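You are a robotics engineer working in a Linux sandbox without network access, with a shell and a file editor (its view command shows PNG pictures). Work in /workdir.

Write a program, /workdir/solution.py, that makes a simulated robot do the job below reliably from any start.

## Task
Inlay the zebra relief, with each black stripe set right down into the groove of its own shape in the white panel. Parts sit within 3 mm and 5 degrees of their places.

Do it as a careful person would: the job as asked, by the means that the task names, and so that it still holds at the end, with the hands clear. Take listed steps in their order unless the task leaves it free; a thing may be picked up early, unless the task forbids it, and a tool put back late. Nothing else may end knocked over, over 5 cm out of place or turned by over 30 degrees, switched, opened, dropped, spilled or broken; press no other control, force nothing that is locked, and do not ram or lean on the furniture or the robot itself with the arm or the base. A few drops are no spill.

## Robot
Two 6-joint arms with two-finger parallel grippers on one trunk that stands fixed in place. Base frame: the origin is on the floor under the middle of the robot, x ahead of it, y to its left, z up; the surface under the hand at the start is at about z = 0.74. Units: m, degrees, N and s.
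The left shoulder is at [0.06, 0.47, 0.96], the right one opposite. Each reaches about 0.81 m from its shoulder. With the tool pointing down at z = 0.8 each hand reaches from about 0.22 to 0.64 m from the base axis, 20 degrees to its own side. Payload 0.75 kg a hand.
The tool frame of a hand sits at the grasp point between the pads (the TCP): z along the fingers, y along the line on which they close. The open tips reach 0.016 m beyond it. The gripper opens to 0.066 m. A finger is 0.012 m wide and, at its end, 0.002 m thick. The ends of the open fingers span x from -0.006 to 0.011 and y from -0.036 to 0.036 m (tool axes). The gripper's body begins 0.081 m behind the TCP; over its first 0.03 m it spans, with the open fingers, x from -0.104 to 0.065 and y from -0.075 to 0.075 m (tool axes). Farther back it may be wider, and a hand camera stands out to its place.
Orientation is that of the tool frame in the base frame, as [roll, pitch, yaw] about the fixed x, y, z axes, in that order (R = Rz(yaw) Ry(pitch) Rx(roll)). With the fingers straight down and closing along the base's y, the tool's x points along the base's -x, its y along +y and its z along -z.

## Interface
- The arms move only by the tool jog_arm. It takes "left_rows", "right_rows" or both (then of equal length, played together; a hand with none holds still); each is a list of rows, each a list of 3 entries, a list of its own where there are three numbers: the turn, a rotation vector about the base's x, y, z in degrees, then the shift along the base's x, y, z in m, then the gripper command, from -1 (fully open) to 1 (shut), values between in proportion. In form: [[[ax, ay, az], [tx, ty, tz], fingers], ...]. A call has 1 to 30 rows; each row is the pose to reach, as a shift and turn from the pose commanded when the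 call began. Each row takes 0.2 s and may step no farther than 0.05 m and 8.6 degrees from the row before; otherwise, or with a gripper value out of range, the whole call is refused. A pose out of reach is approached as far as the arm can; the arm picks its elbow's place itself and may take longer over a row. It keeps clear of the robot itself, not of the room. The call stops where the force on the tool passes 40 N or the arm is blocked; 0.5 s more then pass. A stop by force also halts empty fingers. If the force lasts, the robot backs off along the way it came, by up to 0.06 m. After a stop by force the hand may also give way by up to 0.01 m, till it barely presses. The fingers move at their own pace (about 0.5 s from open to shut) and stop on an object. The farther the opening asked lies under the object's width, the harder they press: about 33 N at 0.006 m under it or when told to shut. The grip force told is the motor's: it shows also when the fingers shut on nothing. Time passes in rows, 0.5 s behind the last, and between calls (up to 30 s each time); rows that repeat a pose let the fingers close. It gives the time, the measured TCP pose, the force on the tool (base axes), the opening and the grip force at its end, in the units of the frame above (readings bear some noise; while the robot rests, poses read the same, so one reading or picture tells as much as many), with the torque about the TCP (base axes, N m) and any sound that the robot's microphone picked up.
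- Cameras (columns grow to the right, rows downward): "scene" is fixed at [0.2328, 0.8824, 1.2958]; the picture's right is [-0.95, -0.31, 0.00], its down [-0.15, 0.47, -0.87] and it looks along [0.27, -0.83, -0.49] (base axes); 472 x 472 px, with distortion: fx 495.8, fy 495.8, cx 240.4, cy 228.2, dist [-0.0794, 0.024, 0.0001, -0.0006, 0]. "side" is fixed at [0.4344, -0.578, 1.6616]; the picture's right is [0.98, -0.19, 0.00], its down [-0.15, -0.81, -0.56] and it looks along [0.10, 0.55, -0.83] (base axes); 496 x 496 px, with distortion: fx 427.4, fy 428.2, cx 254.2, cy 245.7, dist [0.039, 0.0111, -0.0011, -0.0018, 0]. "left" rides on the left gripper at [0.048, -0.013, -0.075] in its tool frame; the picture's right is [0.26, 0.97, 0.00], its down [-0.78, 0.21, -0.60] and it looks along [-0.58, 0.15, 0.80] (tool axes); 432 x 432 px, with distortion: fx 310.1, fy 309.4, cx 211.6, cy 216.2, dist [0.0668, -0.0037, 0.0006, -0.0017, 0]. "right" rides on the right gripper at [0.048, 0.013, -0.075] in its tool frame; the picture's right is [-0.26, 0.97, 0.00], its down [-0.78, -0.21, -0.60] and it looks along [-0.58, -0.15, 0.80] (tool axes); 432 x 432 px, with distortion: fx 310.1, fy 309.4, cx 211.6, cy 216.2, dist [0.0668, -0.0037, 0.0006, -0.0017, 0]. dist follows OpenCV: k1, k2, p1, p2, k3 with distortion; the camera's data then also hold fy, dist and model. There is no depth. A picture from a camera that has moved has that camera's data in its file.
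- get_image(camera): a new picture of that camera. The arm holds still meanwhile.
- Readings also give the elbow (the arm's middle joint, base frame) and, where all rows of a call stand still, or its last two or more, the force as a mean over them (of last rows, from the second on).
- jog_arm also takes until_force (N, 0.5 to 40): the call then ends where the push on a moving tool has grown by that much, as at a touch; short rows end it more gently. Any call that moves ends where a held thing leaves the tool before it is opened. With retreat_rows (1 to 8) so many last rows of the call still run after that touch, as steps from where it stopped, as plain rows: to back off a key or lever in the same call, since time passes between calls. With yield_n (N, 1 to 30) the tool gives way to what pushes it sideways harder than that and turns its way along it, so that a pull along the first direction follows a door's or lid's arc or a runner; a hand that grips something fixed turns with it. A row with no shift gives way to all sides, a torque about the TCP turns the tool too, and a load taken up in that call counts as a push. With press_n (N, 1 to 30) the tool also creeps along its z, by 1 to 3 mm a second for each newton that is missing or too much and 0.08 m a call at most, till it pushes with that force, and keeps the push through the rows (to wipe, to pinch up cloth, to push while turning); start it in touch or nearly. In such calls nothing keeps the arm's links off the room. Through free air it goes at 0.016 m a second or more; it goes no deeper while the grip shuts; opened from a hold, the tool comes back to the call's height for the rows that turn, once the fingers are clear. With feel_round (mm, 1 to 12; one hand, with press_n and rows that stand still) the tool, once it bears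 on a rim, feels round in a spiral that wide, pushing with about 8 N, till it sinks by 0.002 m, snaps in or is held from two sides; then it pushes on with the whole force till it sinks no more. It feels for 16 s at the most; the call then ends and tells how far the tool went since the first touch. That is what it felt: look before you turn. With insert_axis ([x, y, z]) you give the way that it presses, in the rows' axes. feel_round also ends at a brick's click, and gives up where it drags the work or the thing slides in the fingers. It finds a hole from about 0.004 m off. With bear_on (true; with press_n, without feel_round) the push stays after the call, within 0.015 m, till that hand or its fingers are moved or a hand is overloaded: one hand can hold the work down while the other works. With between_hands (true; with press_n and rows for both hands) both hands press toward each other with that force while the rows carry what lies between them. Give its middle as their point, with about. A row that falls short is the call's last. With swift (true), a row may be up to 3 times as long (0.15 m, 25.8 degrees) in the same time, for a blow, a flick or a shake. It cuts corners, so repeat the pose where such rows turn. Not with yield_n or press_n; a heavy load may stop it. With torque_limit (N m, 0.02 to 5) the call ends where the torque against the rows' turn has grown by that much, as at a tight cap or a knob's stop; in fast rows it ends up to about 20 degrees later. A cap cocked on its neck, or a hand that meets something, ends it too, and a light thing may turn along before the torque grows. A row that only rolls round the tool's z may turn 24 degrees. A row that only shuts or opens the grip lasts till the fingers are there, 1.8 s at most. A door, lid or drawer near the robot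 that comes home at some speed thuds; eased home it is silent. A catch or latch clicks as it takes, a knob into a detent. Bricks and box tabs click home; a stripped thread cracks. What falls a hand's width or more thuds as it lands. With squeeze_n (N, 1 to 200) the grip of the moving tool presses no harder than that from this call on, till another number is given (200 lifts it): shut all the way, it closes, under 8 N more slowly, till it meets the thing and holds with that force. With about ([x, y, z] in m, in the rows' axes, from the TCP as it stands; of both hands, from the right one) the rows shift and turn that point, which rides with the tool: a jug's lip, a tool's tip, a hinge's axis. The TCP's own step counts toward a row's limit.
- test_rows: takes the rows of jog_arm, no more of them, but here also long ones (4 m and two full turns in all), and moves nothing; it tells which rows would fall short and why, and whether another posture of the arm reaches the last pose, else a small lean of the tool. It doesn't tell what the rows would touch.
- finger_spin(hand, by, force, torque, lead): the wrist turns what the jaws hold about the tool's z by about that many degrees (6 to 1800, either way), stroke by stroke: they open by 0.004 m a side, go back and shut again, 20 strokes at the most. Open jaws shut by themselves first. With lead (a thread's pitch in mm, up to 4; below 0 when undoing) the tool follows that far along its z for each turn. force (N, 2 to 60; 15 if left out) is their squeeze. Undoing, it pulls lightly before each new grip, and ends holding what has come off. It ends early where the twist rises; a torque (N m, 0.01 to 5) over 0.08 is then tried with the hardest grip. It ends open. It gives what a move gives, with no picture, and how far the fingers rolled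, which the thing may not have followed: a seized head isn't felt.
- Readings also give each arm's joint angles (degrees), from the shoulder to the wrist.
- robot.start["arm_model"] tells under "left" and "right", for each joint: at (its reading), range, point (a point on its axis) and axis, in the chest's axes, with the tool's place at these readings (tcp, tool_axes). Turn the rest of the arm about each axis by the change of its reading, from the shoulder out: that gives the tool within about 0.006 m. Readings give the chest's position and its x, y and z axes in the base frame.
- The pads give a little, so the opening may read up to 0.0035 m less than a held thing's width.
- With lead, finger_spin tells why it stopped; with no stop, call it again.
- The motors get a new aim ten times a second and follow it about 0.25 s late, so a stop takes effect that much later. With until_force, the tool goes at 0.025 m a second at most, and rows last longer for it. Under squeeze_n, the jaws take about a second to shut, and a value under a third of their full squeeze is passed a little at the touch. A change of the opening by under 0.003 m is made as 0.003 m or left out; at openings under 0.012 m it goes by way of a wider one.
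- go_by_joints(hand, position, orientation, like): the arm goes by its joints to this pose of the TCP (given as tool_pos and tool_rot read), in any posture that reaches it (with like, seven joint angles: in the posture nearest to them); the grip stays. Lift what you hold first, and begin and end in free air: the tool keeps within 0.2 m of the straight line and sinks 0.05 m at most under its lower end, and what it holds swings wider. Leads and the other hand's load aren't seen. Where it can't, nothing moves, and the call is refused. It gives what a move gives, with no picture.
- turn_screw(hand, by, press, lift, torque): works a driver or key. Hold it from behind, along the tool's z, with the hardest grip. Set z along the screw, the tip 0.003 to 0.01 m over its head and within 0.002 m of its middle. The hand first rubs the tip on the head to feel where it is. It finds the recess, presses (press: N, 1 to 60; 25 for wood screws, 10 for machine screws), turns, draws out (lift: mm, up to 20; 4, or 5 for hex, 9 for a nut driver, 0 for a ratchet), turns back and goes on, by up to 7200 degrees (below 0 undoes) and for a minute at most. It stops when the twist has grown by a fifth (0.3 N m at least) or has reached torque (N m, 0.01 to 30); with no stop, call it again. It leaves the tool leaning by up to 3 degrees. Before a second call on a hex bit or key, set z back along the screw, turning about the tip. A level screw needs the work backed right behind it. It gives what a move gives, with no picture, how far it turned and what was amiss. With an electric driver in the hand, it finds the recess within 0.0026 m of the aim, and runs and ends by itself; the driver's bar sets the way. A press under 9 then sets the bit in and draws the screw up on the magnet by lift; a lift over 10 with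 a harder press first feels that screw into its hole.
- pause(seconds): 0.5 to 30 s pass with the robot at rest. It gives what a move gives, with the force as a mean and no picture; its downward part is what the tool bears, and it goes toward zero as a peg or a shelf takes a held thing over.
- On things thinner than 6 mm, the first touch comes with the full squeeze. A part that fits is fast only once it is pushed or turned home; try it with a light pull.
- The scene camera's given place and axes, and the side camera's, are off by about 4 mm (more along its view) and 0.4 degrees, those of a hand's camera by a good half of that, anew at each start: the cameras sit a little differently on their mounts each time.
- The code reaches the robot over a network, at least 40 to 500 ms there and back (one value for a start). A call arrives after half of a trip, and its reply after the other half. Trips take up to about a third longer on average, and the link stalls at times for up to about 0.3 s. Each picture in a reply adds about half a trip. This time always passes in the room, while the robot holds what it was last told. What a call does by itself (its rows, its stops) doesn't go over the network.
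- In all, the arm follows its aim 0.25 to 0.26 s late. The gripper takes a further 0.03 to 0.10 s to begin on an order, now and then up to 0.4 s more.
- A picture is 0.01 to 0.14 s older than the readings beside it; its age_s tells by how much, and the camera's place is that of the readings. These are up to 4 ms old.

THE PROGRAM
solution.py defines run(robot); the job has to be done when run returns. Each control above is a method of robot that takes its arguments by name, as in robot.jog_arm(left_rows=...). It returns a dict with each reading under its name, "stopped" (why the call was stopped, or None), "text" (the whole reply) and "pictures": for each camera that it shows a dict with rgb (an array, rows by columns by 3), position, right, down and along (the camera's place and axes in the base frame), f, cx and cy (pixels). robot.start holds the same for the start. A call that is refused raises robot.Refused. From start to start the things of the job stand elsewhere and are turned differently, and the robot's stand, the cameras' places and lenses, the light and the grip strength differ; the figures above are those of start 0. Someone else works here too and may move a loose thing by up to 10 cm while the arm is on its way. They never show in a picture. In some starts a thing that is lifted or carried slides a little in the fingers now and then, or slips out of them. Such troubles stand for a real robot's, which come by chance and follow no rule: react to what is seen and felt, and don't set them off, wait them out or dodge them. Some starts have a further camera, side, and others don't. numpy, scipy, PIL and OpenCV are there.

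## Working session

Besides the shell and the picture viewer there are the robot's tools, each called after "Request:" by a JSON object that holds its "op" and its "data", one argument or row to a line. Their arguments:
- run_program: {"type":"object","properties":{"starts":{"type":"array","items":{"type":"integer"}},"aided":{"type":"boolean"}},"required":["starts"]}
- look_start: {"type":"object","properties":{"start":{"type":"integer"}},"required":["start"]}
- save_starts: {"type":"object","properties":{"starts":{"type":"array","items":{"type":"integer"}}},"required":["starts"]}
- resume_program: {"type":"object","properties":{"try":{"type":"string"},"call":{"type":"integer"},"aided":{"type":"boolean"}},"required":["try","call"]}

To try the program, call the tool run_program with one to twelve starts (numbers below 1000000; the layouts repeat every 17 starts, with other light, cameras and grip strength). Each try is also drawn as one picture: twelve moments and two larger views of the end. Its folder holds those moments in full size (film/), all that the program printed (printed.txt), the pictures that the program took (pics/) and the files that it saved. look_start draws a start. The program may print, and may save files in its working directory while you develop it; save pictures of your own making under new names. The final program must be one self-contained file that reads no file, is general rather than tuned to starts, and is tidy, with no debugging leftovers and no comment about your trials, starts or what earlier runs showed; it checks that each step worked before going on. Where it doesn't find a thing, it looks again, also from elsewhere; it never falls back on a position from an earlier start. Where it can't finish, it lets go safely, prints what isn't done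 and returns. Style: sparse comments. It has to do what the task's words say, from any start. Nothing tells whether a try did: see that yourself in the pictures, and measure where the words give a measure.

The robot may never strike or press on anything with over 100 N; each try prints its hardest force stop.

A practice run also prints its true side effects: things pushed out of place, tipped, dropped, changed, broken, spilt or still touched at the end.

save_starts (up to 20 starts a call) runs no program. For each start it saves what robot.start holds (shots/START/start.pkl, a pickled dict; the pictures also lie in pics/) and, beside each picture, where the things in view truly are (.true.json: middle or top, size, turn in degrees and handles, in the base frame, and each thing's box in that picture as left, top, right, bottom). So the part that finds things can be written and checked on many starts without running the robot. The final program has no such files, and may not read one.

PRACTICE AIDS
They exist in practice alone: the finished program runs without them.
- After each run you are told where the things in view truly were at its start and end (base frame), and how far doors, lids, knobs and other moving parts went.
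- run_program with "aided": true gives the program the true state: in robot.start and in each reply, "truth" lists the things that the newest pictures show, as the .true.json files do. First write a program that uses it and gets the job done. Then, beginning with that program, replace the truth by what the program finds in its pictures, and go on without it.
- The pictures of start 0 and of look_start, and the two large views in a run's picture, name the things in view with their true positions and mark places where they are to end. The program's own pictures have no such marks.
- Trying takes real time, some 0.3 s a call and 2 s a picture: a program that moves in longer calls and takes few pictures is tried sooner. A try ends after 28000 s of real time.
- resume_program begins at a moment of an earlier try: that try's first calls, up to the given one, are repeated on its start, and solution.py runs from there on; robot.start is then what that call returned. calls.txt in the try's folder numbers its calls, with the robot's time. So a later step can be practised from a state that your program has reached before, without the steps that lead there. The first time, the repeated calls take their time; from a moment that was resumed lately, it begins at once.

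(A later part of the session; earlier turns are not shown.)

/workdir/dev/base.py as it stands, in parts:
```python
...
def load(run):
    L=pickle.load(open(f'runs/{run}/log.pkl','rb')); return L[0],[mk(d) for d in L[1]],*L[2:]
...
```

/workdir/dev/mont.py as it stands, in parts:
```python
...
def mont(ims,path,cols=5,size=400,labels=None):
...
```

```bash
cd /workdir && cat src/h_work.py; cat dev/wrap.py
```

```text
# ---------------------------------------------------------------- working

GROUPS = ({0, 1, 2, 3, 4}, {5, 6, 7, 8}, {9, 10, 11, 12})  # in the leaflet's order
HOOK_GROOVE, WORK_X, LONGEST_PULL = 12, 0.41, 0.135


class Bench(Lookout):
    def __init__(self, robot):
        super().__init__(robot)
        self.pulled = 0.0

    def sight(self, job):
        """Takes a close look at a standing stripe before it is grasped; returns its pose."""
        arm, index = job.arm, job.index
        guess = self.layout.places.pop(index)
        yaw, lean, _ = attitude(guess @ job.hold)
        back = -(30 * MM + 0.07 * lean) * np.array([np.cos(yaw), np.sin(yaw)])
        view = self.look_from(arm, arm.within_reach(shift(*back, 58 * MM) @ guess @ job.hold))
        quality, pose = fit_stripe(index, [view], guess)
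        note('sight', index, quality, untwist(inverse(guess) @ pose), pose)  #DBG
        if quality < 0.5:
            raise Trouble(f"stripe {index} isn't where it was")
        return level(pose, max(pose[2, 3], TABLE))

    def pick(self, job):
        arm, index, layout = job.arm, job.index, self.layout
        if layout.astray(index):
            tool = layout.places.pop(index) @ job.hold
            self.use(arm)
            arm.travel(raised(tool, 50 * MM))
        else:
            tool = self.sight(job) @ job.hold
        gap = room(tool, job.width, layout.obstacles())
        arm.set_grip(job.width + 2 * np.clip(gap - 3 * MM, 3.5 * MM, (10 - 12 * abs(tool[2, 1])) * MM))
        arm.move(raised(tool, 28 * MM), 15 * MM)
        arm.move(raised(tool, 16 * MM), 6 * MM)
        for _ in range(3):
            arm.move(tool, 6 * MM)
            miss = tips(arm.tool) - tips(tool)
            note('grasp', index, miss, gap)  #DBG
            if norm(miss[:2]) < 3 * MM and abs(miss[2]) < 1.5 * MM:
                break
            if miss[2] > 7 * MM:
                raise Trouble(f"something is in the way at stripe {index}")
        arm.set_fingers(0)
        note('shut', index, arm.opening, job.width, tips(arm.tool) - tips(tool))  #DBG
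        if abs(arm.opening - job.width) > 3 * MM:
            raise Trouble(f"the fingers didn't get hold of stripe {index}")
        arm.cargo, arm.load = index, shift(*(inverse(arm.tool) @ tool)[:3, 3] * [1, 0, 1]) @ inverse(job.hold)
        arm.move(raised(arm.tool, 30 * MM), 8 * MM)

    def release(self, arm, way=np.zeros(3)):
        """Opens the fingers a little and draws them up; or on the move, which trips a tipped stripe over."""
        arm.cargo, tool = None, arm.tool
        if way.any():
            arm.set_grip(arm.opening + 16 * MM)
            arm.follow([shift(*(way * far + UP * high) * MM) @ tool for far, high in ((45, 0), (80, 6), (85, 30))],
                       shut_rows=1)
        else:
            arm.set_fingers(arm.opening + 9 * MM)
            arm.move(raised(tool, 35 * MM), 7 * MM)
        arm.set_grip(OPEN)

    def set_down(self, arm, rest):
        way = sweep(rest @ inverse(arm.load))
        tool = shift(*-way * RUN_UP) @ rest @ inverse(arm.load)
        arm.travel(raised(tool, 18 * MM))
        arm.move(raised(tool, -1 * MM), 4 * MM, touching=True)
        if (tips(arm.tool) - tips(tool))[2] > 1.5 * MM:
            arm.move(raised(tool, -3 * MM), 4 * MM, touching=True)
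        note('set_down', arm.cargo, tips(arm.tool) - tips(tool))  #DBG
        if rest[2, 2] > 0.99:
            self.layout.places[arm.cargo] = level(arm.tool @ arm.load, TABLE)
        self.release(arm, way)

    def feel_height(self, arm, index):
        """Rests the held stripe on the rim of its groove, which shows how high it sits in the fingers."""
        aside = np.cross(UP, unit(STRIPES[index].chord)) * 5 * MM
        tool = self.layout.seat(index) @ shift(*aside + DEPTH * UP) @ inverse(arm.load)
        arm.move(raised(tool, 13 * MM), 8 * MM)
        for depth in (4 * MM, 7 * MM):
            arm.move(raised(tool, -depth), 3 * MM, touching=True)
            slide = (tips(arm.tool) - tips(tool))[2]
            if slide > 2 * MM - depth:
                break
        note('feel', tips(arm.tool) - tips(tool), arm.opening)  #DBG
        if not -4.5 * MM < slide < 12 * MM:
            raise Trouble(f"stripe {index} doesn't rest on the panel as it should")
        arm.load = inverse(arm.tool) @ raised(arm.tool, -slide) @ arm.load
        arm.move(raised(arm.tool, 10 * MM), 5 * MM)

    def tap(self, arm, tool):
        """Lowers the held stripe lightly; returns how far above its seat it came to rest."""
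        arm.move(raised(tool, 14 * MM), 5 * MM)
        for height in (10.5 * MM, 9 * MM, 8 * MM):
            arm.move(raised(tool, height), 4 * MM)
            miss = tips(arm.tool) - tips(tool)
            note('hover', miss, untwist(inverse(tool) @ arm.tool)[:3])  #DBG
            if norm(miss[:2]) < 0.7 * MM:
                break
        arm.move(raised(tool, -1.5 * MM), 3 * MM, touching=True)
        miss = tips(arm.tool) - tips(tool)
        note('tap', miss, untwist(inverse(tool) @ arm.tool)[:3], arm.reply[arm.side + '_wrist_force'])  #DBG
        return miss[2]

    def seat_stripe(self, arm, index):
        """Taps the held stripe down until it goes into its groove."""
        layout = self.layout
        for scatter, low_enough in np.array([(0, 1.5), (0.4, 2.1), (0.7, 2.8)]) * MM:
            tool = layout.seat(index) @ inverse(arm.load)
            view = self.look_from(arm, raised(tool, 42 * MM) @ shift(y=-18 * MM * SIGN[arm.side]))
            if self.track([view], index, arm.load) is None:
                self.find_panel(arm)
                continue
            self.feel_height(arm, index)
            arm.move(raised(layout.seat(index) @ inverse(arm.load), 25 * MM))
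            view = arm.look()
            arm.load = self.in_hand(view, index, arm.load)
            panel = self.track([view], index, arm.load)
            seat = (layout.panel if panel is None else panel) @ STRIPES[index].seat
            for _ in range(3):
                height = self.tap(arm, shift(*layout.chance.normal(0, scatter, 2)) @ seat @ inverse(arm.load))
                if height < low_enough:
                    return
                if height > 6.8 * MM:
                    break
        raise Trouble(f"stripe {index} doesn't go into its groove")

    def perform(self, job):
        self.pick(job)
        if job.rest is not None:
            return self.set_down(job.arm, job.rest)
        self.seat_stripe(job.arm, job.index)
        self.release(job.arm)
        self.check_seat(job.arm, job.index, attitude(job.arm.tool)[0])

    def attempt(self, arm, index, step, *arguments):
        """Takes a step with a stripe; frees the hand after trouble, and looks for the stripe if it is lost."""
        layout = self.layout
        try:
            step(*arguments)
        except Trouble as trouble:
            print(f"Setback: {trouble}.")
            note('trouble', index, str(trouble))  #DBG
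            layout.failures[index] += 1
            if not persist(self.free_hand, arm):
                raise
        if index not in layout.poses():
            self.search(arm, index, tips(arm.tool))

    def free_hand(self, arm):
        """Sets down what the hand still holds, on a free spot nearby."""
        layout = self.layout
        if arm.cargo is not None:
            arm.set_fingers(0)
        if arm.cargo is not None and arm.opening > 6 * MM:
            rests, costs = layout.rests(arm.cargo)
            costs += 5 * norm(rests[:, :3, 3] - tips(arm.tool)) + layout.chance.random(len(costs))
            self.set_down(arm, layout.best_rest(arm, arm.cargo, inverse(arm.load), rests, costs)[1])
        elif tips(arm.tool)[2] < CRUISE - 15 * MM:
            self.release(arm)
        arm.cargo = None
        arm.set_grip(OPEN)

    def do(self, job):
        note('job', job.index, job.arm.side, job.cost, attitude(job.hold), job.rest, job.hold)  #DBG
        self.attempt(job.arm, job.index, self.perform, job)

    def easiest(self, paths):
        """The arm and the path, of those given, that cost least."""
        costs = np.array([self.layout.effort(arm, paths).sum(1) for arm in self.arms])
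        costs += [(attitude(path[0])[1] / (20 * DEG)) ** 2 for path in paths]
        arm, path = np.unravel_index(costs.argmin(), costs.shape)
        return self.arms[arm], paths[path]

    def shove(self, tip, way, yaws, opening):
        """Lowers the fingertips to a point given in the panel's frame and moves them along a way."""
        layout = self.layout
        start, before = apply(layout.panel, tip[None])[0], layout.panel
        arm, path = self.easiest(np.array([[tool_at(start + share * way, heading(before) + yaw, lean * DEG)
                                            for share in (0, 1)] for yaw in yaws for lean in range(-18, 19, 6)]))
        self.find_panel(arm)
        first, last = layout.panel @ inverse(before) @ path
        arm.set_grip(opening)
        arm.travel(raised(first, 30 * MM))
        arm.move(raised(first, 14 * MM), 6 * MM)
        arm.move(raised(first, 10 * MM), 6 * MM)
        arm.move(first, 4 * MM, touching=True)
        note('shove0', tips(arm.tool) - tips(first), arm.reply[arm.side + '_wrist_force'])  #DBG
        before = layout.panel
        try:
            arm.move(last, 6 * MM, touching=True)
            note('shove1', tips(arm.tool) - tips(last), arm.reply[arm.side + '_wrist_force'])  #DBG
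            arm.move(shift(*-unit(way) * 3 * MM) @ raised(arm.tool, 10 * MM), 5 * MM)
            layout.move_panel(shift(*way - unit(way) * 8 * MM) @ before)
        finally:
            arm.travel(raised(arm.tool, 50 * MM))
            arm.set_grip(OPEN)
            self.find_panel(arm)
            self.pulled += (before - layout.panel)[0, 3]

    def clear_away(self):
        """Moves the stripes that are astray or in the panel's way to free spots on the table."""
        layout = self.layout
        while layout.blockers():
            job = cheapest([layout.relay(self.arms, index) for index in layout.blockers()])
            if not np.isfinite(job.cost):
                break
            self.do(job)
            layout.failures[job.index] += job.index in layout.blockers()

    def draw_near(self):
        """Pulls the panel toward the robot, fingertips in its nearest groove, until all grooves are within reach."""
        layout = self.layout
        for _ in range(3):
            layout.pull = min(layout.panel[0, 3] - WORK_X, LONGEST_PULL - self.pulled)
            if layout.pull < 45 * MM or HOOK_GROOVE in layout.inlaid:
                break
            self.clear_away()
            line = STRIPES[HOOK_GROOVE].line + STRIPES[HOOK_GROOVE].centre
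            hook = line[np.abs(line[:, 1]).argmin()] - (DEPTH + 1 * MM) * UP
            self.shove(hook, np.array([-layout.pull - 4 * MM, 0, 0]), (-np.pi / 2, np.pi / 2), 0)
        layout.pull = 0.0

    def push_back(self):
        for _ in range(3):
            if self.pulled > 20 * MM:
                edge = np.array([-PANEL_HALF[0] - 16 * MM, 0, TABLE + 11 * MM - PANEL_TOP])
                self.shove(edge, np.array([self.pulled + 8 * MM, 0, 0]), (0, np.pi), OPEN)

    def next_job(self, todo):
        layout = self.layout
        jobs = [layout.direct(arm, index) for index in todo for arm in self.arms]
        job = min(jobs, key=lambda job: job.cost + job.arm.parked)
        return job if job.cost < 1.5 * RELAY_COST else cheapest([layout.job(self.arms, index) for index in todo])

    def inlay_group(self, group):
        layout = self.layout
        for _ in range(40):
            todo = {index for index in group - set(layout.inlaid) if layout.failures[index] < MOST_FAILURES}
            if todo - set(layout.places):
                self.survey()
                layout.failures.update(3 * list(todo - set(layout.places)))
            self.clear_away()
            ready = {index for index in todo & set(layout.places) if not layout.astray(index)}
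            job = self.next_job(ready) if ready else None
            if job and np.isfinite(job.cost):
                self.do(job)
            elif not todo - set(layout.places):
                break

    def verify(self):
        """Whether all the stripes that were inlaid still show so."""
        layout, before = self.layout, set(self.layout.inlaid)
        for index in self.doubtful():
            arm = min(self.arms, key=lambda arm: layout.inlay_costs(arm, index).min())
            self.attempt(arm, index, self.check_seat, arm, index, self.bearing(arm, layout.seat(index)[:3, 3]))
        return before == set(layout.inlaid)

    def work(self):
        self.let_go()
        for _ in range(3):
            for group in GROUPS:
                self.draw_near()
                self.inlay_group(group)
            if self.verify():
                break

    def let_go(self):
        for arm in self.arms:
            self.free_hand(arm)


def persist(step, *arguments, tries=4):
    """Takes a step, and anew after trouble; returns whether it worked."""
    for _ in range(tries):
        try:
            step(*arguments)
            return True
        except (Trouble, ValueError) as trouble:
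            print(f"Setback: {trouble}.")
            note('trouble', -1, str(trouble))  #DBG
            if not isinstance(trouble, Trouble): import traceback; traceback.print_exc(file=__import__('sys').stdout)  #DBG
    return False


def run(robot):
    bench, left_over = Bench(robot), EVERY_STRIPE
    if persist(bench.begin):
        persist(bench.work, tries=8)
        persist(bench.let_go)
        if not persist(bench.push_back):
            print("The panel isn't back in its place.")
        left_over -= set(bench.layout.inlaid)
    persist(bench.use, None)
    print(f"Not inlaid: stripes {sorted(left_over)}." if left_over else "All the stripes are inlaid.")


def squash(i):
    if i >= 0 and not isinstance(VIEWS[i], dict):
        v = VIEWS[i]
        VIEWS[i] = dict(v.__dict__, dulled={}, rgb=cv2.imencode('.png', v.rgb)[1], hand=cv2.imencode('.png', v.hand.astype(np.uint8))[1])


_run = globals().get('experiment', run)
def run(robot):
    try: _run(robot)
    except Exception: import traceback; traceback.print_exc(file=__import__('sys').stdout)
    import resource; note('rss', resource.getrusage(resource.RUSAGE_SELF).ru_maxrss // 1024)
    for i in range(len(VIEWS)): squash(i)
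    pickle.dump((None, VIEWS, NOTES, MOVES), open('log.pkl', 'wb'))
```

```bash
cd /workdir && cat src/e_arm.py; wc -l runs/030_start84210/calls.txt; sed -n 1,5p runs/030_start84210/calls.txt | cut -c1-300
```

```text
class Trouble(Exception):
    """A step didn't work out."""


def stretch(q):
    return UPPER_ARM * np.sin(q[..., 1] + CRANK) + FOREARM * np.sin(q[..., 1] + q[..., 2])


def sag(q):
    """How far the joints' aims must lie from where they are to rest, against gravity."""
    return np.array([0, -2.9 * stretch(q), -0.27, 0, 0, 0]) * DEG


def lag(q):
    """How far friction lets each joint trail its aim."""
    return np.array([0.14, max(0.9, 2.35 * stretch(q)), 0.4, 0.17, 0.25, 0.19]) * DEG


def tips(tool):
    return tool[..., :3, 3] + tool[..., :3, :3] @ TIP


def tool_at(tip, yaw, lean=0.0, tilt=0.0):
    return downward(tip, yaw, lean, tilt) @ shift(*-TIP)


def crowding(tools, opening):
    """How far the gripper reaches into the space of the robot's own base."""
    around = np.arange(0, 360, 30) * DEG
    points = np.vstack([np.c_[75 * np.cos(around), 75 * np.sin(around), np.full(12, -81)] * MM, *fingers(opening)])
    points = apply(tools, points)
    return (BASE_FRONT - points[..., 0] - 4 * np.maximum(points[..., 2] - BASE_TOP, 0)).max(-1)


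class Arm:
    """Moves to true tool poses, leading each joint by the lag that its friction causes."""
    SPAN = 0.594

    def __init__(self, robot, side):
        self.robot, self.side = robot, side
        self.read(robot.start)
        mount = inverse(forward(side, self.q)) @ camera_pose(robot.start["pictures"][side])
        self.model = Calibration(side, mount)
        self.aim, self.bleed = self.q + sag(self.q), BLEED
        self.grip, self.cargo, self.load = -1.0, None, None
        self.fence, self.parked = np.array([0.55, 0.0, TABLE]), False

    def read(self, reply):
        rotation = Rotation.from_euler("xyz", reply[self.side + "_tool_rot"], degrees=True).as_matrix()
        self.q = joints(self.side, frame(rotation, reply[self.side + "_tool_pos"]))
        self.opening = reply[self.side + "_gripper_width"]
        self.reply = reply  #DBG

    @property
    def tool(self):
        return self.model.tool(self.q)

    def strain(self, tools):
        """The cost of tool poses: it grows toward the joints' limits, most as the arm comes straight."""
        q = self.model.joints(tools)
        low, high = ((margin / DEG - 2) for margin in (q - LOWEST, HIGHEST - q))
        cost = np.maximum(1 - low / [15, 15, 32, 15, 15, 15], 0) ** 2 @ [2, 2, 6, 2, 3, 2]
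        cost += 2 * (np.maximum(1 - high / 15, 0) ** 2).sum(-1)
        return np.where(np.minimum(low, high).min(-1) > 0, cost, np.inf)

    def look(self):
        reply = self.robot.get_image(camera=self.side)
        view = View(reply["pictures"][self.side])
        view.truth = reply.get("truth")  #DBG
        view.q = joints(self.side, view.pose @ inverse(self.model.drawn_mount))
        view.opening = self.opening
        view.side = self.side  #DBG
        view.time = self.reply["time_s"]  #DBG
        VIEWS.append(view); squash(len(VIEWS) - 30)  #DBG
        return self.place(view)

    def place(self, view):
        view.tool, view.bleed = self.model.tool(view.q), self.bleed
        view.pose = view.tool @ self.model.mount
        view.hand = view.draw([apply(view.tool, part) for part in fingers(view.opening)], 4)
        return view

    def next_row(self, aim, goal):
        """The aim as far toward a goal as one row may step."""
        while True:
            change = untwist(inverse(forward(self.side, aim)) @ forward(self.side, goal))
            if norm(change[:3]) < 8.3 * DEG and norm(change[3:]) < 47 * MM and norm(goal - aim) < 14 * DEG:
                return goal
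            goal = (aim + goal) / 2

    def jog(self, rows):
        try:
            reply = self.robot.jog_arm(**{self.side + "_rows": rows})
        except self.robot.Refused as refusal:
            raise Trouble(f"the {self.side} arm refused to move: {refusal}")
        self.read(reply)
        return reply

    def send(self, aims, touching=False, shut_rows=0):
        """Plays joint aims as rows; raises Trouble where the robot cuts them short."""
        aims, self.parked = list(aims), False
        while aims:
            batch, origin, before = [self.aim], forward(self.side, self.aim), self.q
            while aims and len(batch) <= 30:
                batch.append(self.next_row(batch[-1], aims[0]))
                if batch[-1] is aims[0]:
                    aims.pop(0)
            rows = [[Rotation.from_matrix(T[:3, :3] @ origin[:3, :3].T).as_rotvec(degrees=True).tolist(),
                     (T - origin)[:3, 3].tolist(), 1.0 if row < shut_rows else self.grip]
                    for row, T in enumerate(forward(self.side, np.array(batch[1:])))]
            reply = self.jog(rows)
            MOVES.append((self.side, touching, before, self.aim, np.array(batch[1:]), self.q, reply["time_s"]))  #DBG
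            self.aim, rest, band = batch[-1], self.q + sag(self.q), lag(self.q)
            if reply["stopped"] or "short" in reply["text"]:
                note('STOP', reply["stopped"], [l[:260] for l in reply["text"].split('\n') if 'short' in l or 'sound' in l])  #DBG
                self.aim = rest
                if reply["stopped"] or norm((forward(self.side, rest) - forward(self.side, batch[-1]))[:3, 3]) > 0.04:
                    if "robot's body" in reply["text"]:
                        self.jog([[[0, 0, 0], [0.03, 0, 0.03], self.grip]] * 2)
                        self.aim = self.q + sag(self.q)
                    raise Trouble(f"the {self.side} arm was stopped: {reply['stopped'] or 'out of reach'}")
            elif not touching and not aims:
                lead = np.clip(self.aim - rest, -band, band)
                moved = (self.q - before) * np.sign(lead) > 0.15 * DEG
                self.aim = rest + np.where(moved & (np.abs(lead) > band / 2), band * np.sign(lead), lead)

    def follow(self, tools, touching=False, shut_rows=0):
        """Goes through tool poses and slows down before the last, so that the arm doesn't swing on."""
        path = np.vstack([self.q, self.model.joints(np.array(tools))])
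        path[1:, 5] = np.clip(np.unwrap(path[:, 5])[1:], -174 * DEG, 174 * DEG)
        while norm(path[-1] - path[-2]) > 6 * DEG:
            path = np.insert(path, -1, path[-2:].mean(0), 0)
        lead, aims = self.aim - self.q - sag(self.q), []
        for a, b in zip(path, path[1:]):
            lead = np.clip(lead + lag(b) * (b - a) / (0.06 * DEG), -lag(b), lag(b))
            aims.append(b + sag(b) + lead)
        self.send(aims + aims[-1:], touching, shut_rows)

    def within_reach(self, tools):
        wrist = apply(inverse(self.model.seat), tools[..., :3, 3] - HAND * tools[..., :3, 2]) - shoulder(self.side)
        radius = norm(wrist[..., :2])
        excess = radius - np.clip(radius, 0.2, np.sqrt(self.SPAN ** 2 - wrist[..., 2] ** 2))
        tools = frame(p=-(excess / radius)[..., None] * wrist * [1, 1, 0]).reshape(tools.shape) @ tools
        return frame(p=np.maximum(crowding(tools, OPEN) + 8 * MM, 0)[..., None] * [1, 0, 0]) @ tools

    def overhang(self, tools):
        """How far the gripper's body reaches beyond the fence, behind which the leaflet stands."""
        body = apply(tools, BODY) - self.fence
        return np.minimum(body[..., 0] - 0.5 * body[..., 2], 0.29 - np.abs(body[..., 1])).max(-1)

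    def line(self, start, goal, step):
        """Tool poses that take the fingertips straight to a goal, turning the way that the wrist allows."""
        angles, change = attitude(start), wrapped(attitude(goal) - attitude(start))
        rolls = self.model.joints(np.array([start, goal]))[:, [0, 5]] * SIGN[self.side]
        expected = (rolls[1] - rolls[0]) @ [1, -1]
        change[0] = expected + wrapped(change[0] - expected)
        count = int(max(norm(tips(goal) - tips(start)) / step, norm(change) / (7 * DEG))) + 1
        share = np.arange(1, count + 1)[:, None] / count
        return tool_at(tips(start) + share * (tips(goal) - tips(start)), *(angles + share * change).T)

    def move(self, goal, step=10 * MM, touching=False):
        self.follow(self.line(self.tool, goal, step), touching)

    def crossing(self, a, b):
        """Tool poses from one to another that stay within reach and this side of the fence."""
        across = self.line(a, b, 30 * MM)
        beyond, row = self.overhang(across), np.arange(1, len(across) + 1)
        allowed = np.maximum(np.maximum(self.overhang(a) - row * 0.01, beyond[-1] - (len(across) - row) * 0.01), 0)
        across = frame(p=np.outer(np.maximum(beyond - allowed, 0), [-1, 0, 0])) @ across
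        return [*self.within_reach(across[:-1]), b]

    def travel(self, goal):
        """Goes up, across and down, clear of the things on the table; higher where the wrist would come straight."""
        start = self.tool
        for height in CRUISE + np.arange(6) * 30 * MM:
            a, b = (raised(T, max(0, height - tips(T)[2])) for T in (start, goal))
            across = self.crossing(a, b)
            if self.model.joints(np.array(across))[:, 4].min() > 14 * DEG:
                break
        rise = [*self.line(start, a, 15 * MM), a] if tips(start)[2] < height - 8 * MM else []
        fall = [b, *self.line(b, goal, 10 * MM)] if tips(goal)[2] < height - 1 * MM else []
        self.follow([*rise, *across, *fall])

    def watch(self, point, distance, yaw, lean, tilt=0.0):
        """The reachable pose nearest to one that shows a point between the fingertips."""
        tool = tool_at(point, yaw, lean, tilt)
        ray = (tool @ self.model.mount)[:3, 3] - point
        tool = shift(*ray * max(distance / norm(ray) - 1, (CRUISE - point[2]) / ray[2])) @ tool
        return self.within_reach(shift(-max(self.overhang(tool), 0)) @ tool)

    def vantage(self, point, distance, yaws):
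        """The easiest pose that shows a point along one of these yaws."""
        tools = np.array([self.watch(point, distance, yaw, lean * DEG) for yaw in yaws for lean in (-12, 0, 12, 24)])
        cameras = tools @ self.model.mount
        seen, ray = apply(inverse(cameras), point[None])[:, 0], unit(cameras[:, :3, 3] - point)
        awkward = (norm(seen[:, :2]) / seen[:, 2] / 0.3) ** 2 + ((np.arccos(ray[:, 2]) - 25 * DEG) / (12 * DEG)) ** 2
        return tools[np.argmin(np.minimum(self.strain(tools), 99) + awkward)]

    def park(self):
        if not self.parked:
            self.travel(tool_at(shoulder(self.side) * [0, 0.9, 1] + [0.3, 0, 0], 0))
            self.parked = True

        self.grip = float(np.clip(1 - opening / (33 * MM), -1, 1))

    def set_fingers(self, opening):
        self.set_grip(opening)
        self.send([self.aim], touching=True)
832 runs/030_start84210/calls.txt
1 0.2 s get_image
2 4.5 s jog_arm
3 7.5 s jog_arm
4 7.8 s get_image
5 13.0 s jog_arm
```

```bash
cd /workdir && awk '{t=$2; if (t-p>12) print "gap", $0, t-p; p=t}' runs/030_start84210/calls.txt; ls runs/030_start84210/pics/*.png | wc -l; cat dev/mont.py | head -30; cat dev/notes.py | head -40; python - <<'E'
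import json,glob
for f in sorted(glob.glob('runs/030_start84210/pics/*.json')):
    d=json.load(open(f))
    n=int(f.split('/')[-1].split('_')[0])
    if 60<n<560: print(f.split('/')[-1][:-5], [round(x,3) for x in d['position']], end=' | ')
E
```

```text
gap 52 122.1 s jog_arm 26.4
gap 446 1068.5 s jog_arm 19.3
194
import cv2,numpy as np
def mont(ims,path,cols=5,size=400,labels=None):
    out=[]
    for i,im in enumerate(ims):
        im=cv2.resize(im,(size,int(size*im.shape[0]/im.shape[1])),interpolation=cv2.INTER_AREA if size<im.shape[1] else cv2.INTER_CUBIC).copy()
        if im.ndim==2: im=cv2.cvtColor(im,cv2.COLOR_GRAY2BGR)
        cv2.putText(im,str(labels[i] if labels is not None else i),(5,18),0,0.55,(0,255,255),2)
        out.append(im)
    while len(out)%cols: out.append(np.zeros_like(out[0]))
    cv2.imwrite(path,np.vstack([np.hstack(out[i:i+cols]) for i in range(0,len(out),cols)]))
import sys,pickle,numpy as np
np.set_printoptions(suppress=True,linewidth=220,precision=1)
MM=.001; DEG=np.pi/180; U=np.array([DEG]*3+[MM]*3)
def f(v): return ' '.join(f'{x:.1f}' for x in np.ravel(v))
def xy(T): return f"({T[0,3]:.3f},{T[1,3]:.3f},{T[2,3]:.3f},{np.arctan2(T[1,0],T[0,0])/DEG:.0f})"
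def fmt(n):
    t,v,k,*a=n
    if k=='cal': s=f'{a[0]} n{a[1]} miss {a[2]:.2f} seat {f(a[3][9:12]/MM)}'
    elif k=='found': s=' '.join(f'{i}:{q}'+(xy(T) if len(a[0])<4 else '') for i,(q,T) in sorted(a[0].items()))
    elif k=='fallen': s=f'{a[0]} '+(f'q{a[1][0]:.2f} n{a[1][1]} {xy(a[1][2])} tilt {np.arccos(a[1][2][2,2])/DEG:.0f}' if a[1] else 'none')
    elif k=='find_panel': s=f'n{a[0]} {a[1]:.2f} {xy(a[2])}'
    elif k=='track': s=f'{a[0]} n{a[1]} {a[2]:.2f} [{f(a[3]/U)}]'
    elif k=='in_hand': s=f'{a[0]} n{a[1]} {a[2]:.2f} q{a[3]:.2f} x{a[4]} [{f(a[5]/U)}]'
    elif k=='seat': s=f'{a[0]} n{a[1]} {a[2]:.2f} q{a[3]:.2f} z {a[4]/MM:.1f} {a[5]/MM:.1f} xy {a[6]/MM:.1f}'
    elif k=='sight': s=f'{a[0]} q{a[1]:.2f} [{f((a[2]/U)[2:])}]'
    elif k=='grasp': s=f'[{f(a[1]/MM)}] gap {a[2]/MM:.0f}'
    elif k=='shut': s=f'{a[1]/MM:.1f}/{a[2]/MM:.1f} [{f(a[3]/MM)}]'
    elif k=='feel': s=f'[{f(a[0]/MM)}]'
    elif k=='set_down': s=f'[{f(a[1]/MM)}]'
    elif k=='hover': s=f'[{f(a[0]/MM)}]'
    elif k=='tap': s=f'[{f(a[0]/MM)}] r[{f(a[1]/DEG)}] F{np.linalg.norm(a[2]):.0f}'
    elif k=='job': s=f'{a[0]} {a[1]} cost {a[2]:.1f} lean/tilt {f(a[3][1:]/DEG)} '+('' if a[4] is None else 'rest '+xy(a[4]))
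    elif k in('shove0','shove1'): s=f'[{f(a[0]/MM)}] F[{f(a[1])}]'
    else: s=' '.join(f(x) if isinstance(x,np.ndarray) else (f'{x:.3f}' if isinstance(x,float) else str(x)) for x in a)
    return (f'\n{t:.0f}s v{v} ' if k in('job','cal','found','find_panel','trouble') else f' | v{v} ' if k in('track','sight','seat') else ' | ')+k+' '+s
if __name__=='__main__':
    N=pickle.load(open(f'runs/{sys.argv[1]}/log.pkl','rb'))[2]
    t0,t1=(float(sys.argv[2]),float(sys.argv[3])) if len(sys.argv)>3 else (0,1e9)
    skip=set(sys.argv[4].split(',')) if len(sys.argv)>4 else set()
    print(''.join(fmt(n) for n in N if t0<=n[0]<=t1 and n[2] not in skip))
061_right [0.563, -0.409, 1.095] | 063_right [0.504, -0.278, 1.092] | 067_left [0.374, 0.314, 0.894] | 070_left [0.363, 0.403, 1.004] | 072_left [0.273, 0.345, 1.006] | 075_left [0.342, 0.137, 1.01] | 078_left [0.364, 0.227, 0.895] | 091_left [0.415, 0.158, 1.082] | 102_left [0.313, 0.13, 1.088] | 105_left [0.571, 0.381, 0.893] | 113_left [0.53, 0.179, 0.897] | 118_left [0.526, 0.196, 0.881] | 128_left [0.547, 0.226, 0.908] | 132_left [0.445, 0.114, 0.918] | 134_left [0.522, 0.216, 0.9] | 142_left [0.412, 0.163, 0.901] | 147_left [0.408, 0.143, 0.887] | 157_left [0.518, 0.269, 1.003] | 159_left [0.354, 0.236, 1.006] | 162_left [0.337, 0.07, 1.012] | 164_left [0.498, 0.235, 0.933] | 166_left [0.366, 0.169, 0.939] | 169_left [0.38, 0.1, 0.942] | 186_left [0.404, 0.234, 0.899] | 193_left [0.412, 0.164, 0.898] | 199_left [0.408, 0.141, 0.883] | 207_left [0.383, 0.174, 0.909] | 209_left [0.484, 0.08, 0.912] | 213_right [0.265, -0.175, 0.878] | 220_right [0.48, -0.097, 0.88] | 226_right [0.463, -0.103, 0.864] | 235_right [0.445, -0.114, 0.887] | 237_right [0.368, -0.033, 0.884] | 241_left [0.66, 0.394, 0.901] | 251_left [0.577, 0.551, 0.959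] | 254_left [0.536, 0.412, 1.001] | 256_left [0.573, 0.217, 0.973] | 258_left [0.57, 0.495, 0.934] | 260_left [0.537, 0.388, 0.935] | 262_left [0.585, 0.336, 0.937] | 278_left [0.448, 0.497, 1.004] | 280_left [0.384, 0.413, 1.006] | 282_left [0.447, 0.259, 1.01] | 284_left [0.494, 0.319, 0.934] | 287_left [0.391, 0.28, 0.937] | 289_left [0.398, 0.168, 0.944] | 304_left [0.475, 0.478, 1.003] | 306_left [0.333, 0.388, 1.006] | 308_left [0.448, 0.203, 1.011] | 311_left [0.495, 0.359, 0.935] | 313_left [0.383, 0.269, 0.938] | 315_left [0.453, 0.181, 0.943] | 329_left [0.491, 0.421, 1.005] | 331_left [0.321, 0.278, 1.006] | 333_left [0.428, 0.149, 1.012] | 335_left [0.515, 0.42, 0.933] | 338_left [0.421, 0.359, 0.933] | 340_left [0.497, 0.237, 0.941] | 352_left [0.438, 0.483, 1.004] | 355_left [0.369, 0.329, 1.007] | 357_left [0.498, 0.221, 1.011] | 359_left [0.528, 0.381, 0.936] | 361_left [0.428, 0.329, 0.934] | 363_left [0.497, 0.201, 0.943] | 375_left [0.439, 0.463, 1.002] | 377_left [0.369, 0.386, 1.005] | 379_left [0.485, 0.202, 1.011] | 381_left [0.533, 0.371, 0.935] | 383_left [0.426, 0.271, 0.942] | 385_left [0.496, 0.188, 0.945] | 397_left [0.449, 0.45, 1.005] | 399_left [0.367, 0.301, 1.007] | 401_left [0.489, 0.185, 1.012] | 403_left [0.491, 0.336, 0.937] | 405_left [0.435, 0.293, 0.936] | 408_left [0.494, 0.16, 0.942] | 419_left [0.46, 0.449, 1.002] | 421_left [0.379, 0.303, 1.006] | 423_left [0.433, 0.209, 1.011] | 425_left [0.482, 0.36, 0.933] | 427_left [0.43, 0.315, 0.935] | 430_left [0.496, 0.182, 0.941] | 446_left [0.458, 0.443, 1.005] | 448_left [0.292, 0.297, 1.009] | 450_left [0.401, 0.173, 1.011] | 453_right [0.582, -0.147, 0.905] | 467_left [0.314, 0.13, 1.081] | 469_left [0.212, 0.18, 1.068] | 471_left [0.149, 0.387, 1.091] | 473_left [0.311, 0.52, 1.059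] | 475_left [0.601, 0.5, 1.088] | 477_left [0.579, 0.425, 1.09] | 479_left [0.521, 0.29, 1.089] | 482_right [0.281, -0.055, 1.076] | 484_right [0.207, -0.165, 1.064] | 486_right [0.133, -0.383, 1.092] | 488_right [0.296, -0.515, 1.06] | 490_right [0.59, -0.485, 1.093] | 492_right [0.562, -0.409, 1.097] | 495_right [0.504, -0.277, 1.092] | 498_left [0.43, 0.422, 1.004] | 500_left [0.352, 0.353, 1.003] | 502_left [0.383, 0.184, 1.012] | 504_left [0.273, -0.02, 0.869] | 512_left [0.356, 0.123, 0.867] | 518_left [0.354, 0.107, 0.85] | 532_left [0.393, 0.071, 0.915] | 534_left [0.471, 0.187, 0.905] | 536_left [0.356, 0.218, 0.91] | 543_left [0.391, 0.153, 0.912] | 548_left [0.409, 0.16, 0.897] | 
```

```bash
cd /workdir && python - <<'E'
import sys; sys.path.insert(0,'dev')
from mont import mont
import cv2
ids=[241,254,260,280,287,306,313,331,338,355,361,377,383,399,405,421,427,446,448,500]
mont([cv2.imread(f'runs/030_start84210/pics/{i:03d}_left.png') for i in ids],'view/f84210.png',5,360,ids)
E
sed -n 236,452p runs/030_start84210/calls.txt | awk '{printf "%s:%s%s ", $1,$2,($4=="get_image"?"*":"")}'
```

```text
236:507.7 237:509.3 238:511.3 239:518.1 240:522.3 241:522.6* 242:525.3 243:525.6* 244:529.2 245:529.5* 246:538.2 247:538.5* 248:542.0 249:542.3* 250:545.8 251:546.1* 252:555.6 253:557.0 254:558.4 255:560.0 256:561.2 257:562.4 258:564.2 259:571.0 260:576.8 261:579.0 262:580.8 263:587.6 264:591.8 265:592.0* 266:595.6 267:595.9* 268:600.3 269:600.6* 270:610.1 271:610.4* 272:614.8 273:615.0* 274:618.6 275:618.9* 276:629.3 277:631.7 278:633.1 279:634.7 280:636.3 281:637.5 282:639.3 283:646.1 284:649.9 285:652.1 286:654.1 287:660.1 288:660.4* 289:664.9 290:665.2* 291:668.7 292:669.0* 293:678.1 294:678.4* 295:682.0 296:682.2* 297:686.6 298:686.9* 299:693.3 300:694.7 301:696.3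 302:697.9 303:699.1 304:700.9 305:707.7 306:708.7 307:710.9 308:712.7 309:717.1 310:717.4* 311:720.9 312:721.2* 313:724.8 314:725.0* 315:734.6 316:734.9* 317:738.4 318:738.7* 319:743.0 320:743.3* 321:750.7 322:752.1 323:753.5 324:755.1 325:756.3 326:758.1 327:762.1 328:764.3 329:766.1 330:770.5 331:770.8* 332:773.5 333:773.8* 334:778.4 335:778.7* 336:787.6 337:787.9* 338:792.4 339:792.7* 340:796.2 341:796.5* 342:803.7 343:805.1 344:806.5 345:808.1 346:809.3 347:811.1 348:815.1 349:817.1 350:818.9 351:823.3 352:823.6* 353:827.1 354:827.4* 355:831.0 356:831.2* 357:839.9 358:840.2* 359:842.9 360:843.2* 361:847.8 362:848.1* 363:855.9 364:857.2 365:858.9 366:860.5 367:861.6 368:863.4 369:867.4 370:869.6 371:871.4 372:874.8 373:875.1* 374:878.6 375:878.9* 376:881.7 377:882.0* 378:889.2 379:889.5* 380:892.3 381:892.5* 382:896.9 383:897.2* 384:907.5 385:910.1 386:911.5 387:912.9 388:914.5 389:915.7 390:917.5 391:924.3 392:931.1 393:934.1 394:936.1 395:938.1 396:945.0 397:951.8 398:952.1* 399:956.4 400:956.7* 401:960.3 402:960.5* 403:967.4 404:971.5 405:971.8* 406:973.4 407:975.1 408:976.7 409:977.9 410:979.7 411:986.5 412:989.1 413:991.3 414:993.6 415:995.8 416:1000.6 417:1004.2 418:1004.5* 419:1007.0 420:1007.2* 421:1010.0 422:1010.3* 423:1013.0 424:1013.3* 425:1017.2 426:1017.5* 427:1019.3 428:1019.5* 429:1021.7 430:1022.0* 431:1026.4 432:1030.6 433:1030.9* 434:1033.8 435:1034.0* 436:1037.0 437:1037.2* 438:1040.0 439:1040.3* 440:1044.2 441:1044.5* 442:1046.5 443:1046.7* 444:1048.9 445:1049.2* 446:1068.5 447:1072.1 448:1072.4* 449:1075.1 450:1075.4* 451:1079.0 452:1079.2* 
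```

View /workdir/view/f84210.png

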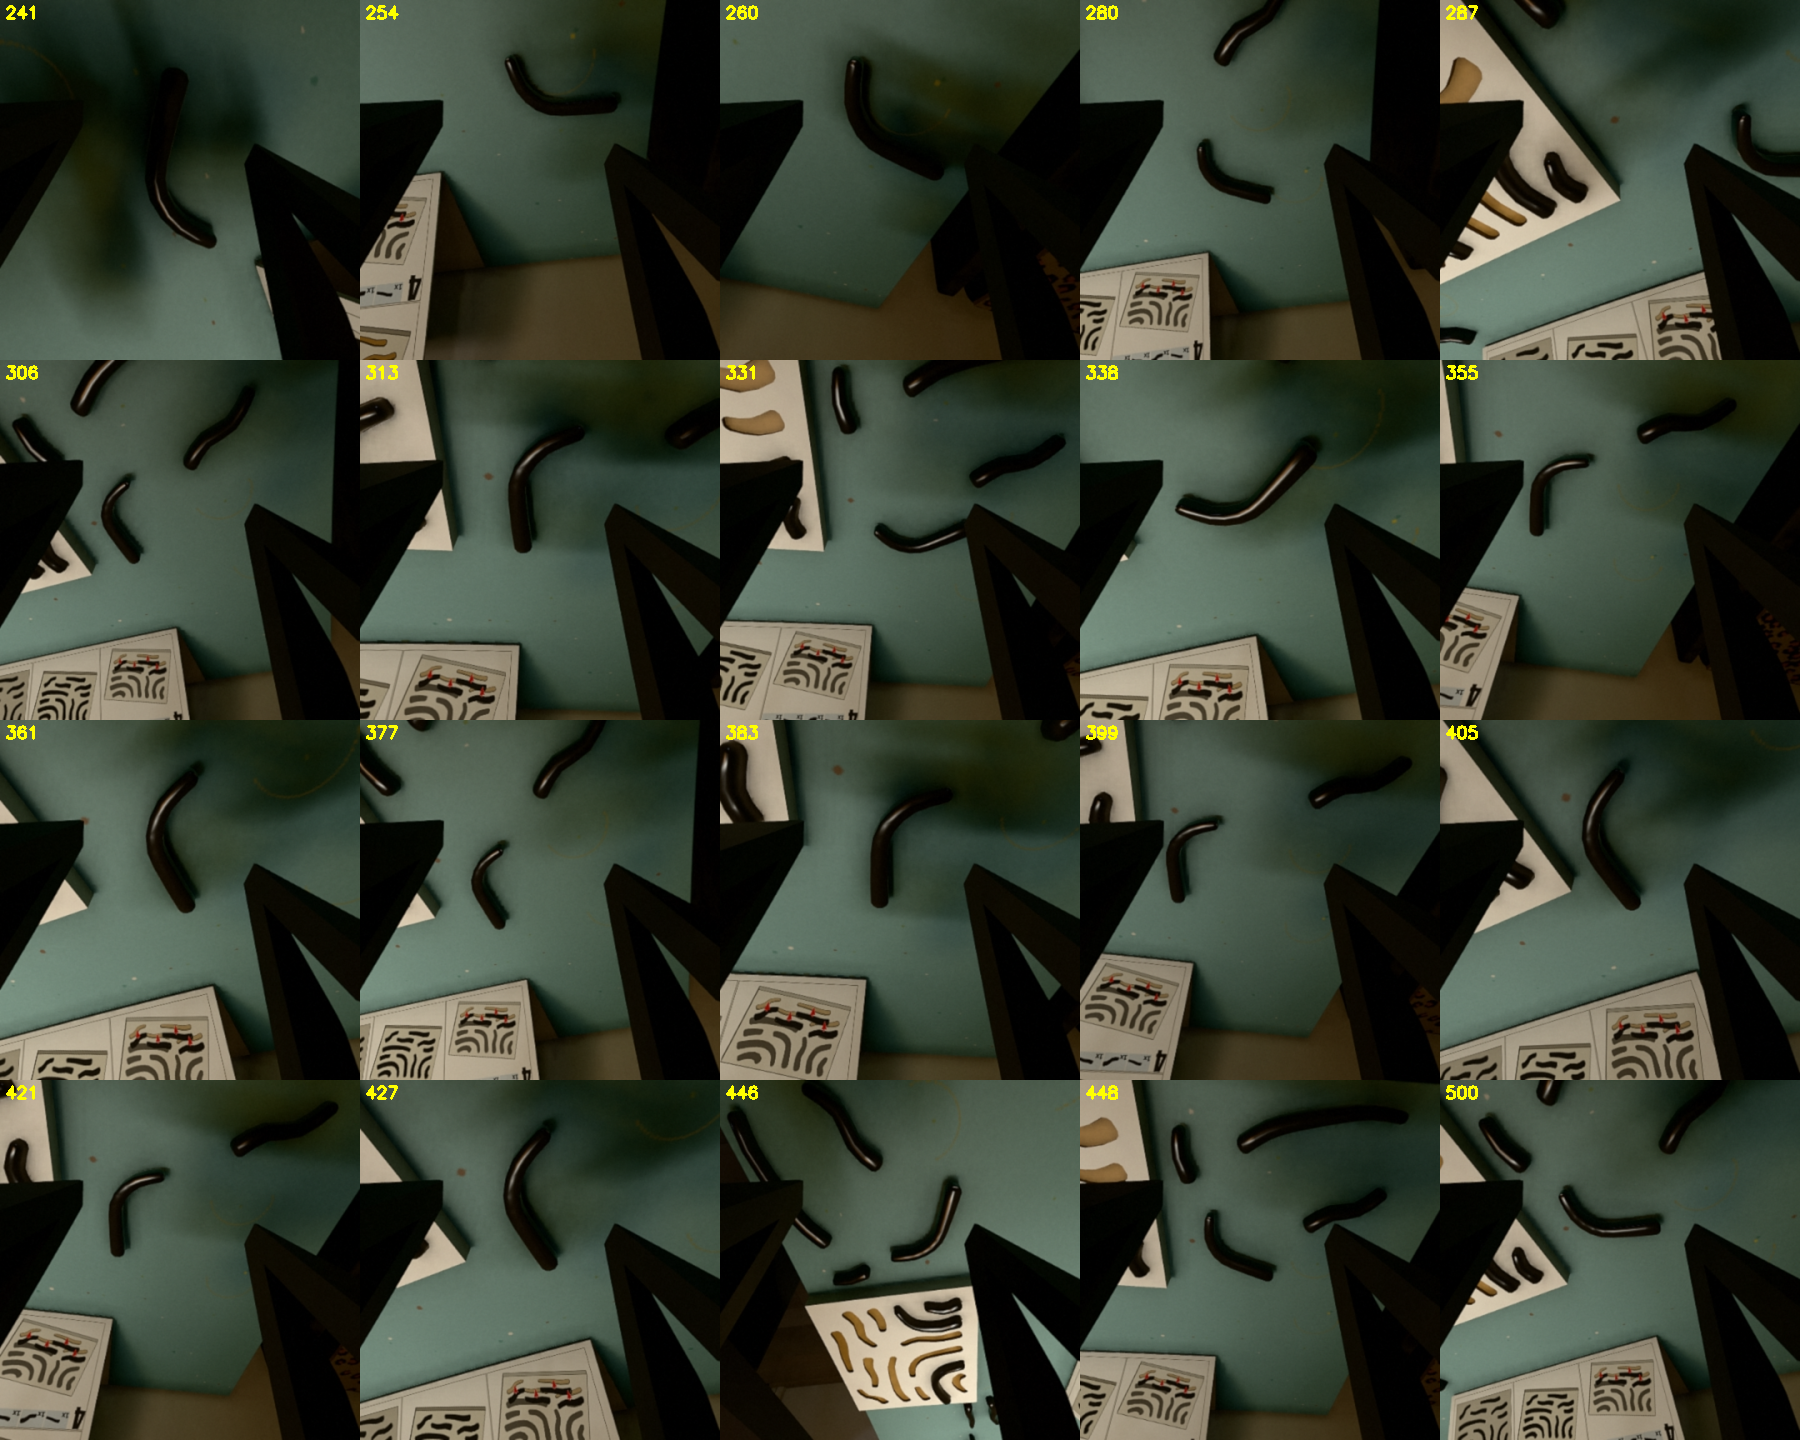

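```bash
cd /workdir && grep -n "DBG" src/c_vision.py src/a_geom.py src/b_kit.py src/d_kin.py | cut -c1-220; python - <<'E'
import glob,pickle,numpy as np,os
for f in sorted(glob.glob('runs/*/log.pkl')):
    if int(f.split('/')[1][:3])<14: continue
    try: N=pickle.load(open(f,'rb'))[2]
    except Exception as e: continue
    seq={}
    for n in N:
        if n[2]=='fallen' and n[4]:
            try: seq.setdefault(n[3],[]).append((round(n[0]),round(np.degrees(np.arccos(np.clip(n[4][2][2,2],-1,1))))))
            except Exception: pass
    for k,v in seq.items():
        if any(t>125 for _,t in v): print(f.split('/')[1],k,[t for _,t in v])
E
for f in dev/x[5-8].py; do echo "== $f"; cat $f; done
```

```text
src/c_vision.py:268:    fit.off = off  #DBG
src/c_vision.py:281:    QUALITY.update({f[0]: (f[1], fits) for f, take in zip(fits, taken) if take})  #DBG
src/c_vision.py:307:    QUALITY['fallen'] = fits  #DBG
src/c_vision.py:309:    note('fallen', index, fit and (fit.quality, fit.count, fit.pose))  #DBG
src/a_geom.py:20:MOVES, VIEWS, QUALITY, NOTES = [], [], {}, []  #DBG
src/a_geom.py:21:def note(*a): NOTES.append((MOVES[-1][-1] if MOVES else 0, len(VIEWS), *a))  #DBG
== dev/x5.py

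# Ways to look for the left arm, mirrored for the right one: distance, yaw, lean and tilt.
PANEL_LOOKS = [(0.33, -50, -15, 0), (0.22, 70, -15, 12), (0.22, -10, -10, -12), (0.20, -45, 25, 0),
               (0.25, -100, -20, 10), (0.25, -140, -5, 0)]
TABLE_LOOKS = [(0.25, 0.20, 0.33, -75, -30), (0.20, 0.36, 0.36, -75, -20), (0.34, 0.47, 0.33, -105, -20),
               (0.75, 0.46, 0.36, -90, -25), (0.62, 0.37, 0.36, -90, -20), (0.56, 0.30, 0.36, -90, -30)]
def level(T,z): return flat(*T[:2,3],heading(T),z)
def run(robot):
    A={k:Arm(robot,k) for k in SIGN}
    fits=[find_panel(View(robot.start['pictures'][c]),np.arange(-180,180,4)*DEG) for c in ('scene','side') if c in robot.start['pictures']]
    P=level(max(fits,key=lambda f:f.count).pose,PANEL_TOP); print(P)
    for a in A.values(): a.fence=P[0,3]+.125
    for side,other in (('left','right'),('right','left')):
        A[other].park(); a=A[side]; s=-SIGN[side]; S=[]
        for d,yaw,lean,tilt in PANEL_LOOKS:
            T=a.watch(P[:3,3]+[-.03,.04*s,0],d,s*yaw*DEG,lean*DEG,s*tilt*DEG); a.travel(T); v=a.look()
            f=track_panel(v,P,rough=True); how='t'
            if not f.good: f=find_panel(v,heading(P)+np.arange(-9,10,3)*DEG); how='s'
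            if f.good: S.append((v.q,P@inverse(f.pose)@v.pose)); w=a.model.learn(S)/MM
            print(side,how,f.count,round(f.share,2),round(w,2),a.reply['time_s'],(tips(a.tool)-tips(T))/MM,a.q/DEG)
        print(a.model.values/np.r_[[DEG]*9,[MM]*3,[DEG]*3,[MM]*3])
        for x,y,d,yaw,lean in TABLE_LOOKS:
            T=a.watch(np.array([x,s*y,TABLE]),d,s*yaw*DEG,lean*DEG); a.travel(T); v=a.look()
            print(side,a.reply['time_s'],(tips(a.tool)-tips(T))/MM,a.q/DEG)
    for v in VIEWS: A[v.side].place(v); v.rgb=v.rgb.astype(np.uint8)
    pickle.dump((P,[v.__dict__ for v in VIEWS],{k:a.model.values for k,a in A.items()}),open('log.pkl','wb'))
== dev/x6.py
def run(robot):
    B=Bench(robot); B.use(None); out=[]
    a=B.arms[0]; o=forward('left',a.aim)
    for y in (.4,.3,.2,.1,0,-.1):
      for yaw in (-135,-90,-45,0,45,90):
        for lean,z in ((0,.747),(25,.747),(0,.805),(-20,.805),(25,.805)):
            T=tool_at(np.array([[x,y,z] for x in np.arange(.36,.09,-.01)]),yaw*DEG,lean*DEG)
            rows=[[Rotation.from_matrix(t[:3,:3]@o[:3,:3].T).as_rotvec(degrees=True).tolist(),(t-o)[:3,3].tolist(),-1] for t in T]
            try: r=robot.test_rows(left_rows=rows); out.append((y,yaw,lean,z,r['text']))
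            except robot.Refused as e: out.append((y,yaw,lean,z,'REF '+str(e)))
    pickle.dump(out,open('log.pkl','wb'))
== dev/x7.py

def experiment(robot):
    b = Bench(robot); b.begin(); b.draw_near(); L = b.layout; rng = np.random.default_rng(3)
    for group in ({1, 3, 4}, {8}): b.inlay_group(group)
    for trial in range(22):
        free = [i for i in L.places if i not in L.inlaid]
        jobs = [j for j in (cheapest([L.direct(a, i) for a in b.arms]) for i in free) if j.cost < 14]
        if not jobs: break
        job = jobs[rng.integers(len(jobs))]; arm, index = job.arm, job.index
        try:
            b.pick(job)
            if trial % 3 == 2: goal = L.seat(index) @ shift(*rng.normal(0, 0.03, 2)) @ turn(2, rng.normal() * .4) @ inverse(arm.load)
            else:
                rests, costs = L.rests(index); costs += L.effort(arm, rests @ inverse(arm.load))
                goal = rests[np.argmin(costs + 3 * rng.random(len(costs)))] @ inverse(arm.load)
            goal = raised(goal, CRUISE - tips(goal)[2]); d = rng.normal(size=2); d = np.r_[unit(d), 0]
            arm.travel(shift(*-d * 0.06) @ goal)
            w = arm.opening; arm.set_grip(w + 4 * MM); arm.cargo = None
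            arm.move(shift(*d * 0.03) @ goal, 25 * MM); arm.set_grip(OPEN)
            note('drop', index, trial)
            b.search(arm, index, tips(goal))
        except Trouble as t:
            note('trouble', index, str(t)); p = tips(arm.tool); b.free_hand(arm)
            if index not in L.poses(): b.search(arm, index, p)
== dev/x8.py
VARS = [dict(open=10, path=((45, 0), (80, 6), (85, 30)), look=True, keep=1, depths=(1 * MM, 3 * MM)),
        dict(open=10, path=((30, 0), (60, 0), (85, 8), (85, 30)), look=True, keep=2, depths=(1 * MM, 3 * MM)),
        dict(open=16, path=((45, 0), (80, 6), (85, 30)), look=True, keep=1, depths=(1 * MM,))]
def experiment(robot):
    b = Bench(robot); b.begin(); L = b.layout; rng = np.random.default_rng(int(robot.start['left_tool_pos'][0] * 1e4))
    b.draw_near(); count = 0
    for trial in range(9):
        free = [i for i in L.places if not L.astray(i) and i in (7, 10, 12, 6, 0)]
        jobs = [j for j in (cheapest([L.relay([a], i) for a in b.arms]) for i in free) if j.cost < 20]
        if not jobs: break
        job = min(jobs, key=lambda j: abs(attitude(j.hold)[1]) + .3 * (j.index != (7, 12, 10, 6)[trial % 4])); arm, index = job.arm, int(job.index)
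        try:
            b.pick(job); VAR.update(VARS[0], keep=0, path=((15, 0), (30, 0), (45, 4), (50, 25)))
            rests, costs = L.rests(index); best = None; hold = inverse(arm.load)
            for way in (1, -1):
                pose = twist(np.r_[unit(STRIPES[index].chord) * way * 45 * DEG, 0, 0, 0]); pose = raised(pose, -apply(pose, STRIPES[index].corners)[:, 2].min())
                pose = raised(pose, max(0, 0.025 - apply(pose @ hold, BODY)[:, 2].min()))
                c = costs + 99 * ((rests @ pose @ hold @ shift(z=-HAND))[:, 0, 3] < .3) + L.effort(arm, rests @ pose @ hold) + 3 * rng.random(len(costs)) + 30 * np.maximum(rests[:, 0, 3] - 0.5, 0)
                if best is None or c.min() < best[0]: best = c.min(), rests[c.argmin()] @ pose
            if not np.isfinite(best[0]): raise Trouble('no topple')
            b.set_down(arm, best[1])
            note('toppled', index, trial)
            b.search(arm, index, tips(arm.tool))
            for _ in range(4):
                L.failures.clear()
                if index not in L.places or not L.astray(index): break
                job = L.relay(b.arms, index)
                if not np.isfinite(job.cost): break
                VAR.update(VARS[count % 3]); note('var', count % 3); count += 1
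                b.do(job)
        except Trouble as t:
            note('trouble', index, str(t)); p = tips(arm.tool); b.free_hand(arm)
            if index not in L.poses(): b.search(arm, index, p)Traceback (most recent call last):
  File "<stdin>", line 8, in <module>
TypeError: 'float' object is not subscriptable
```

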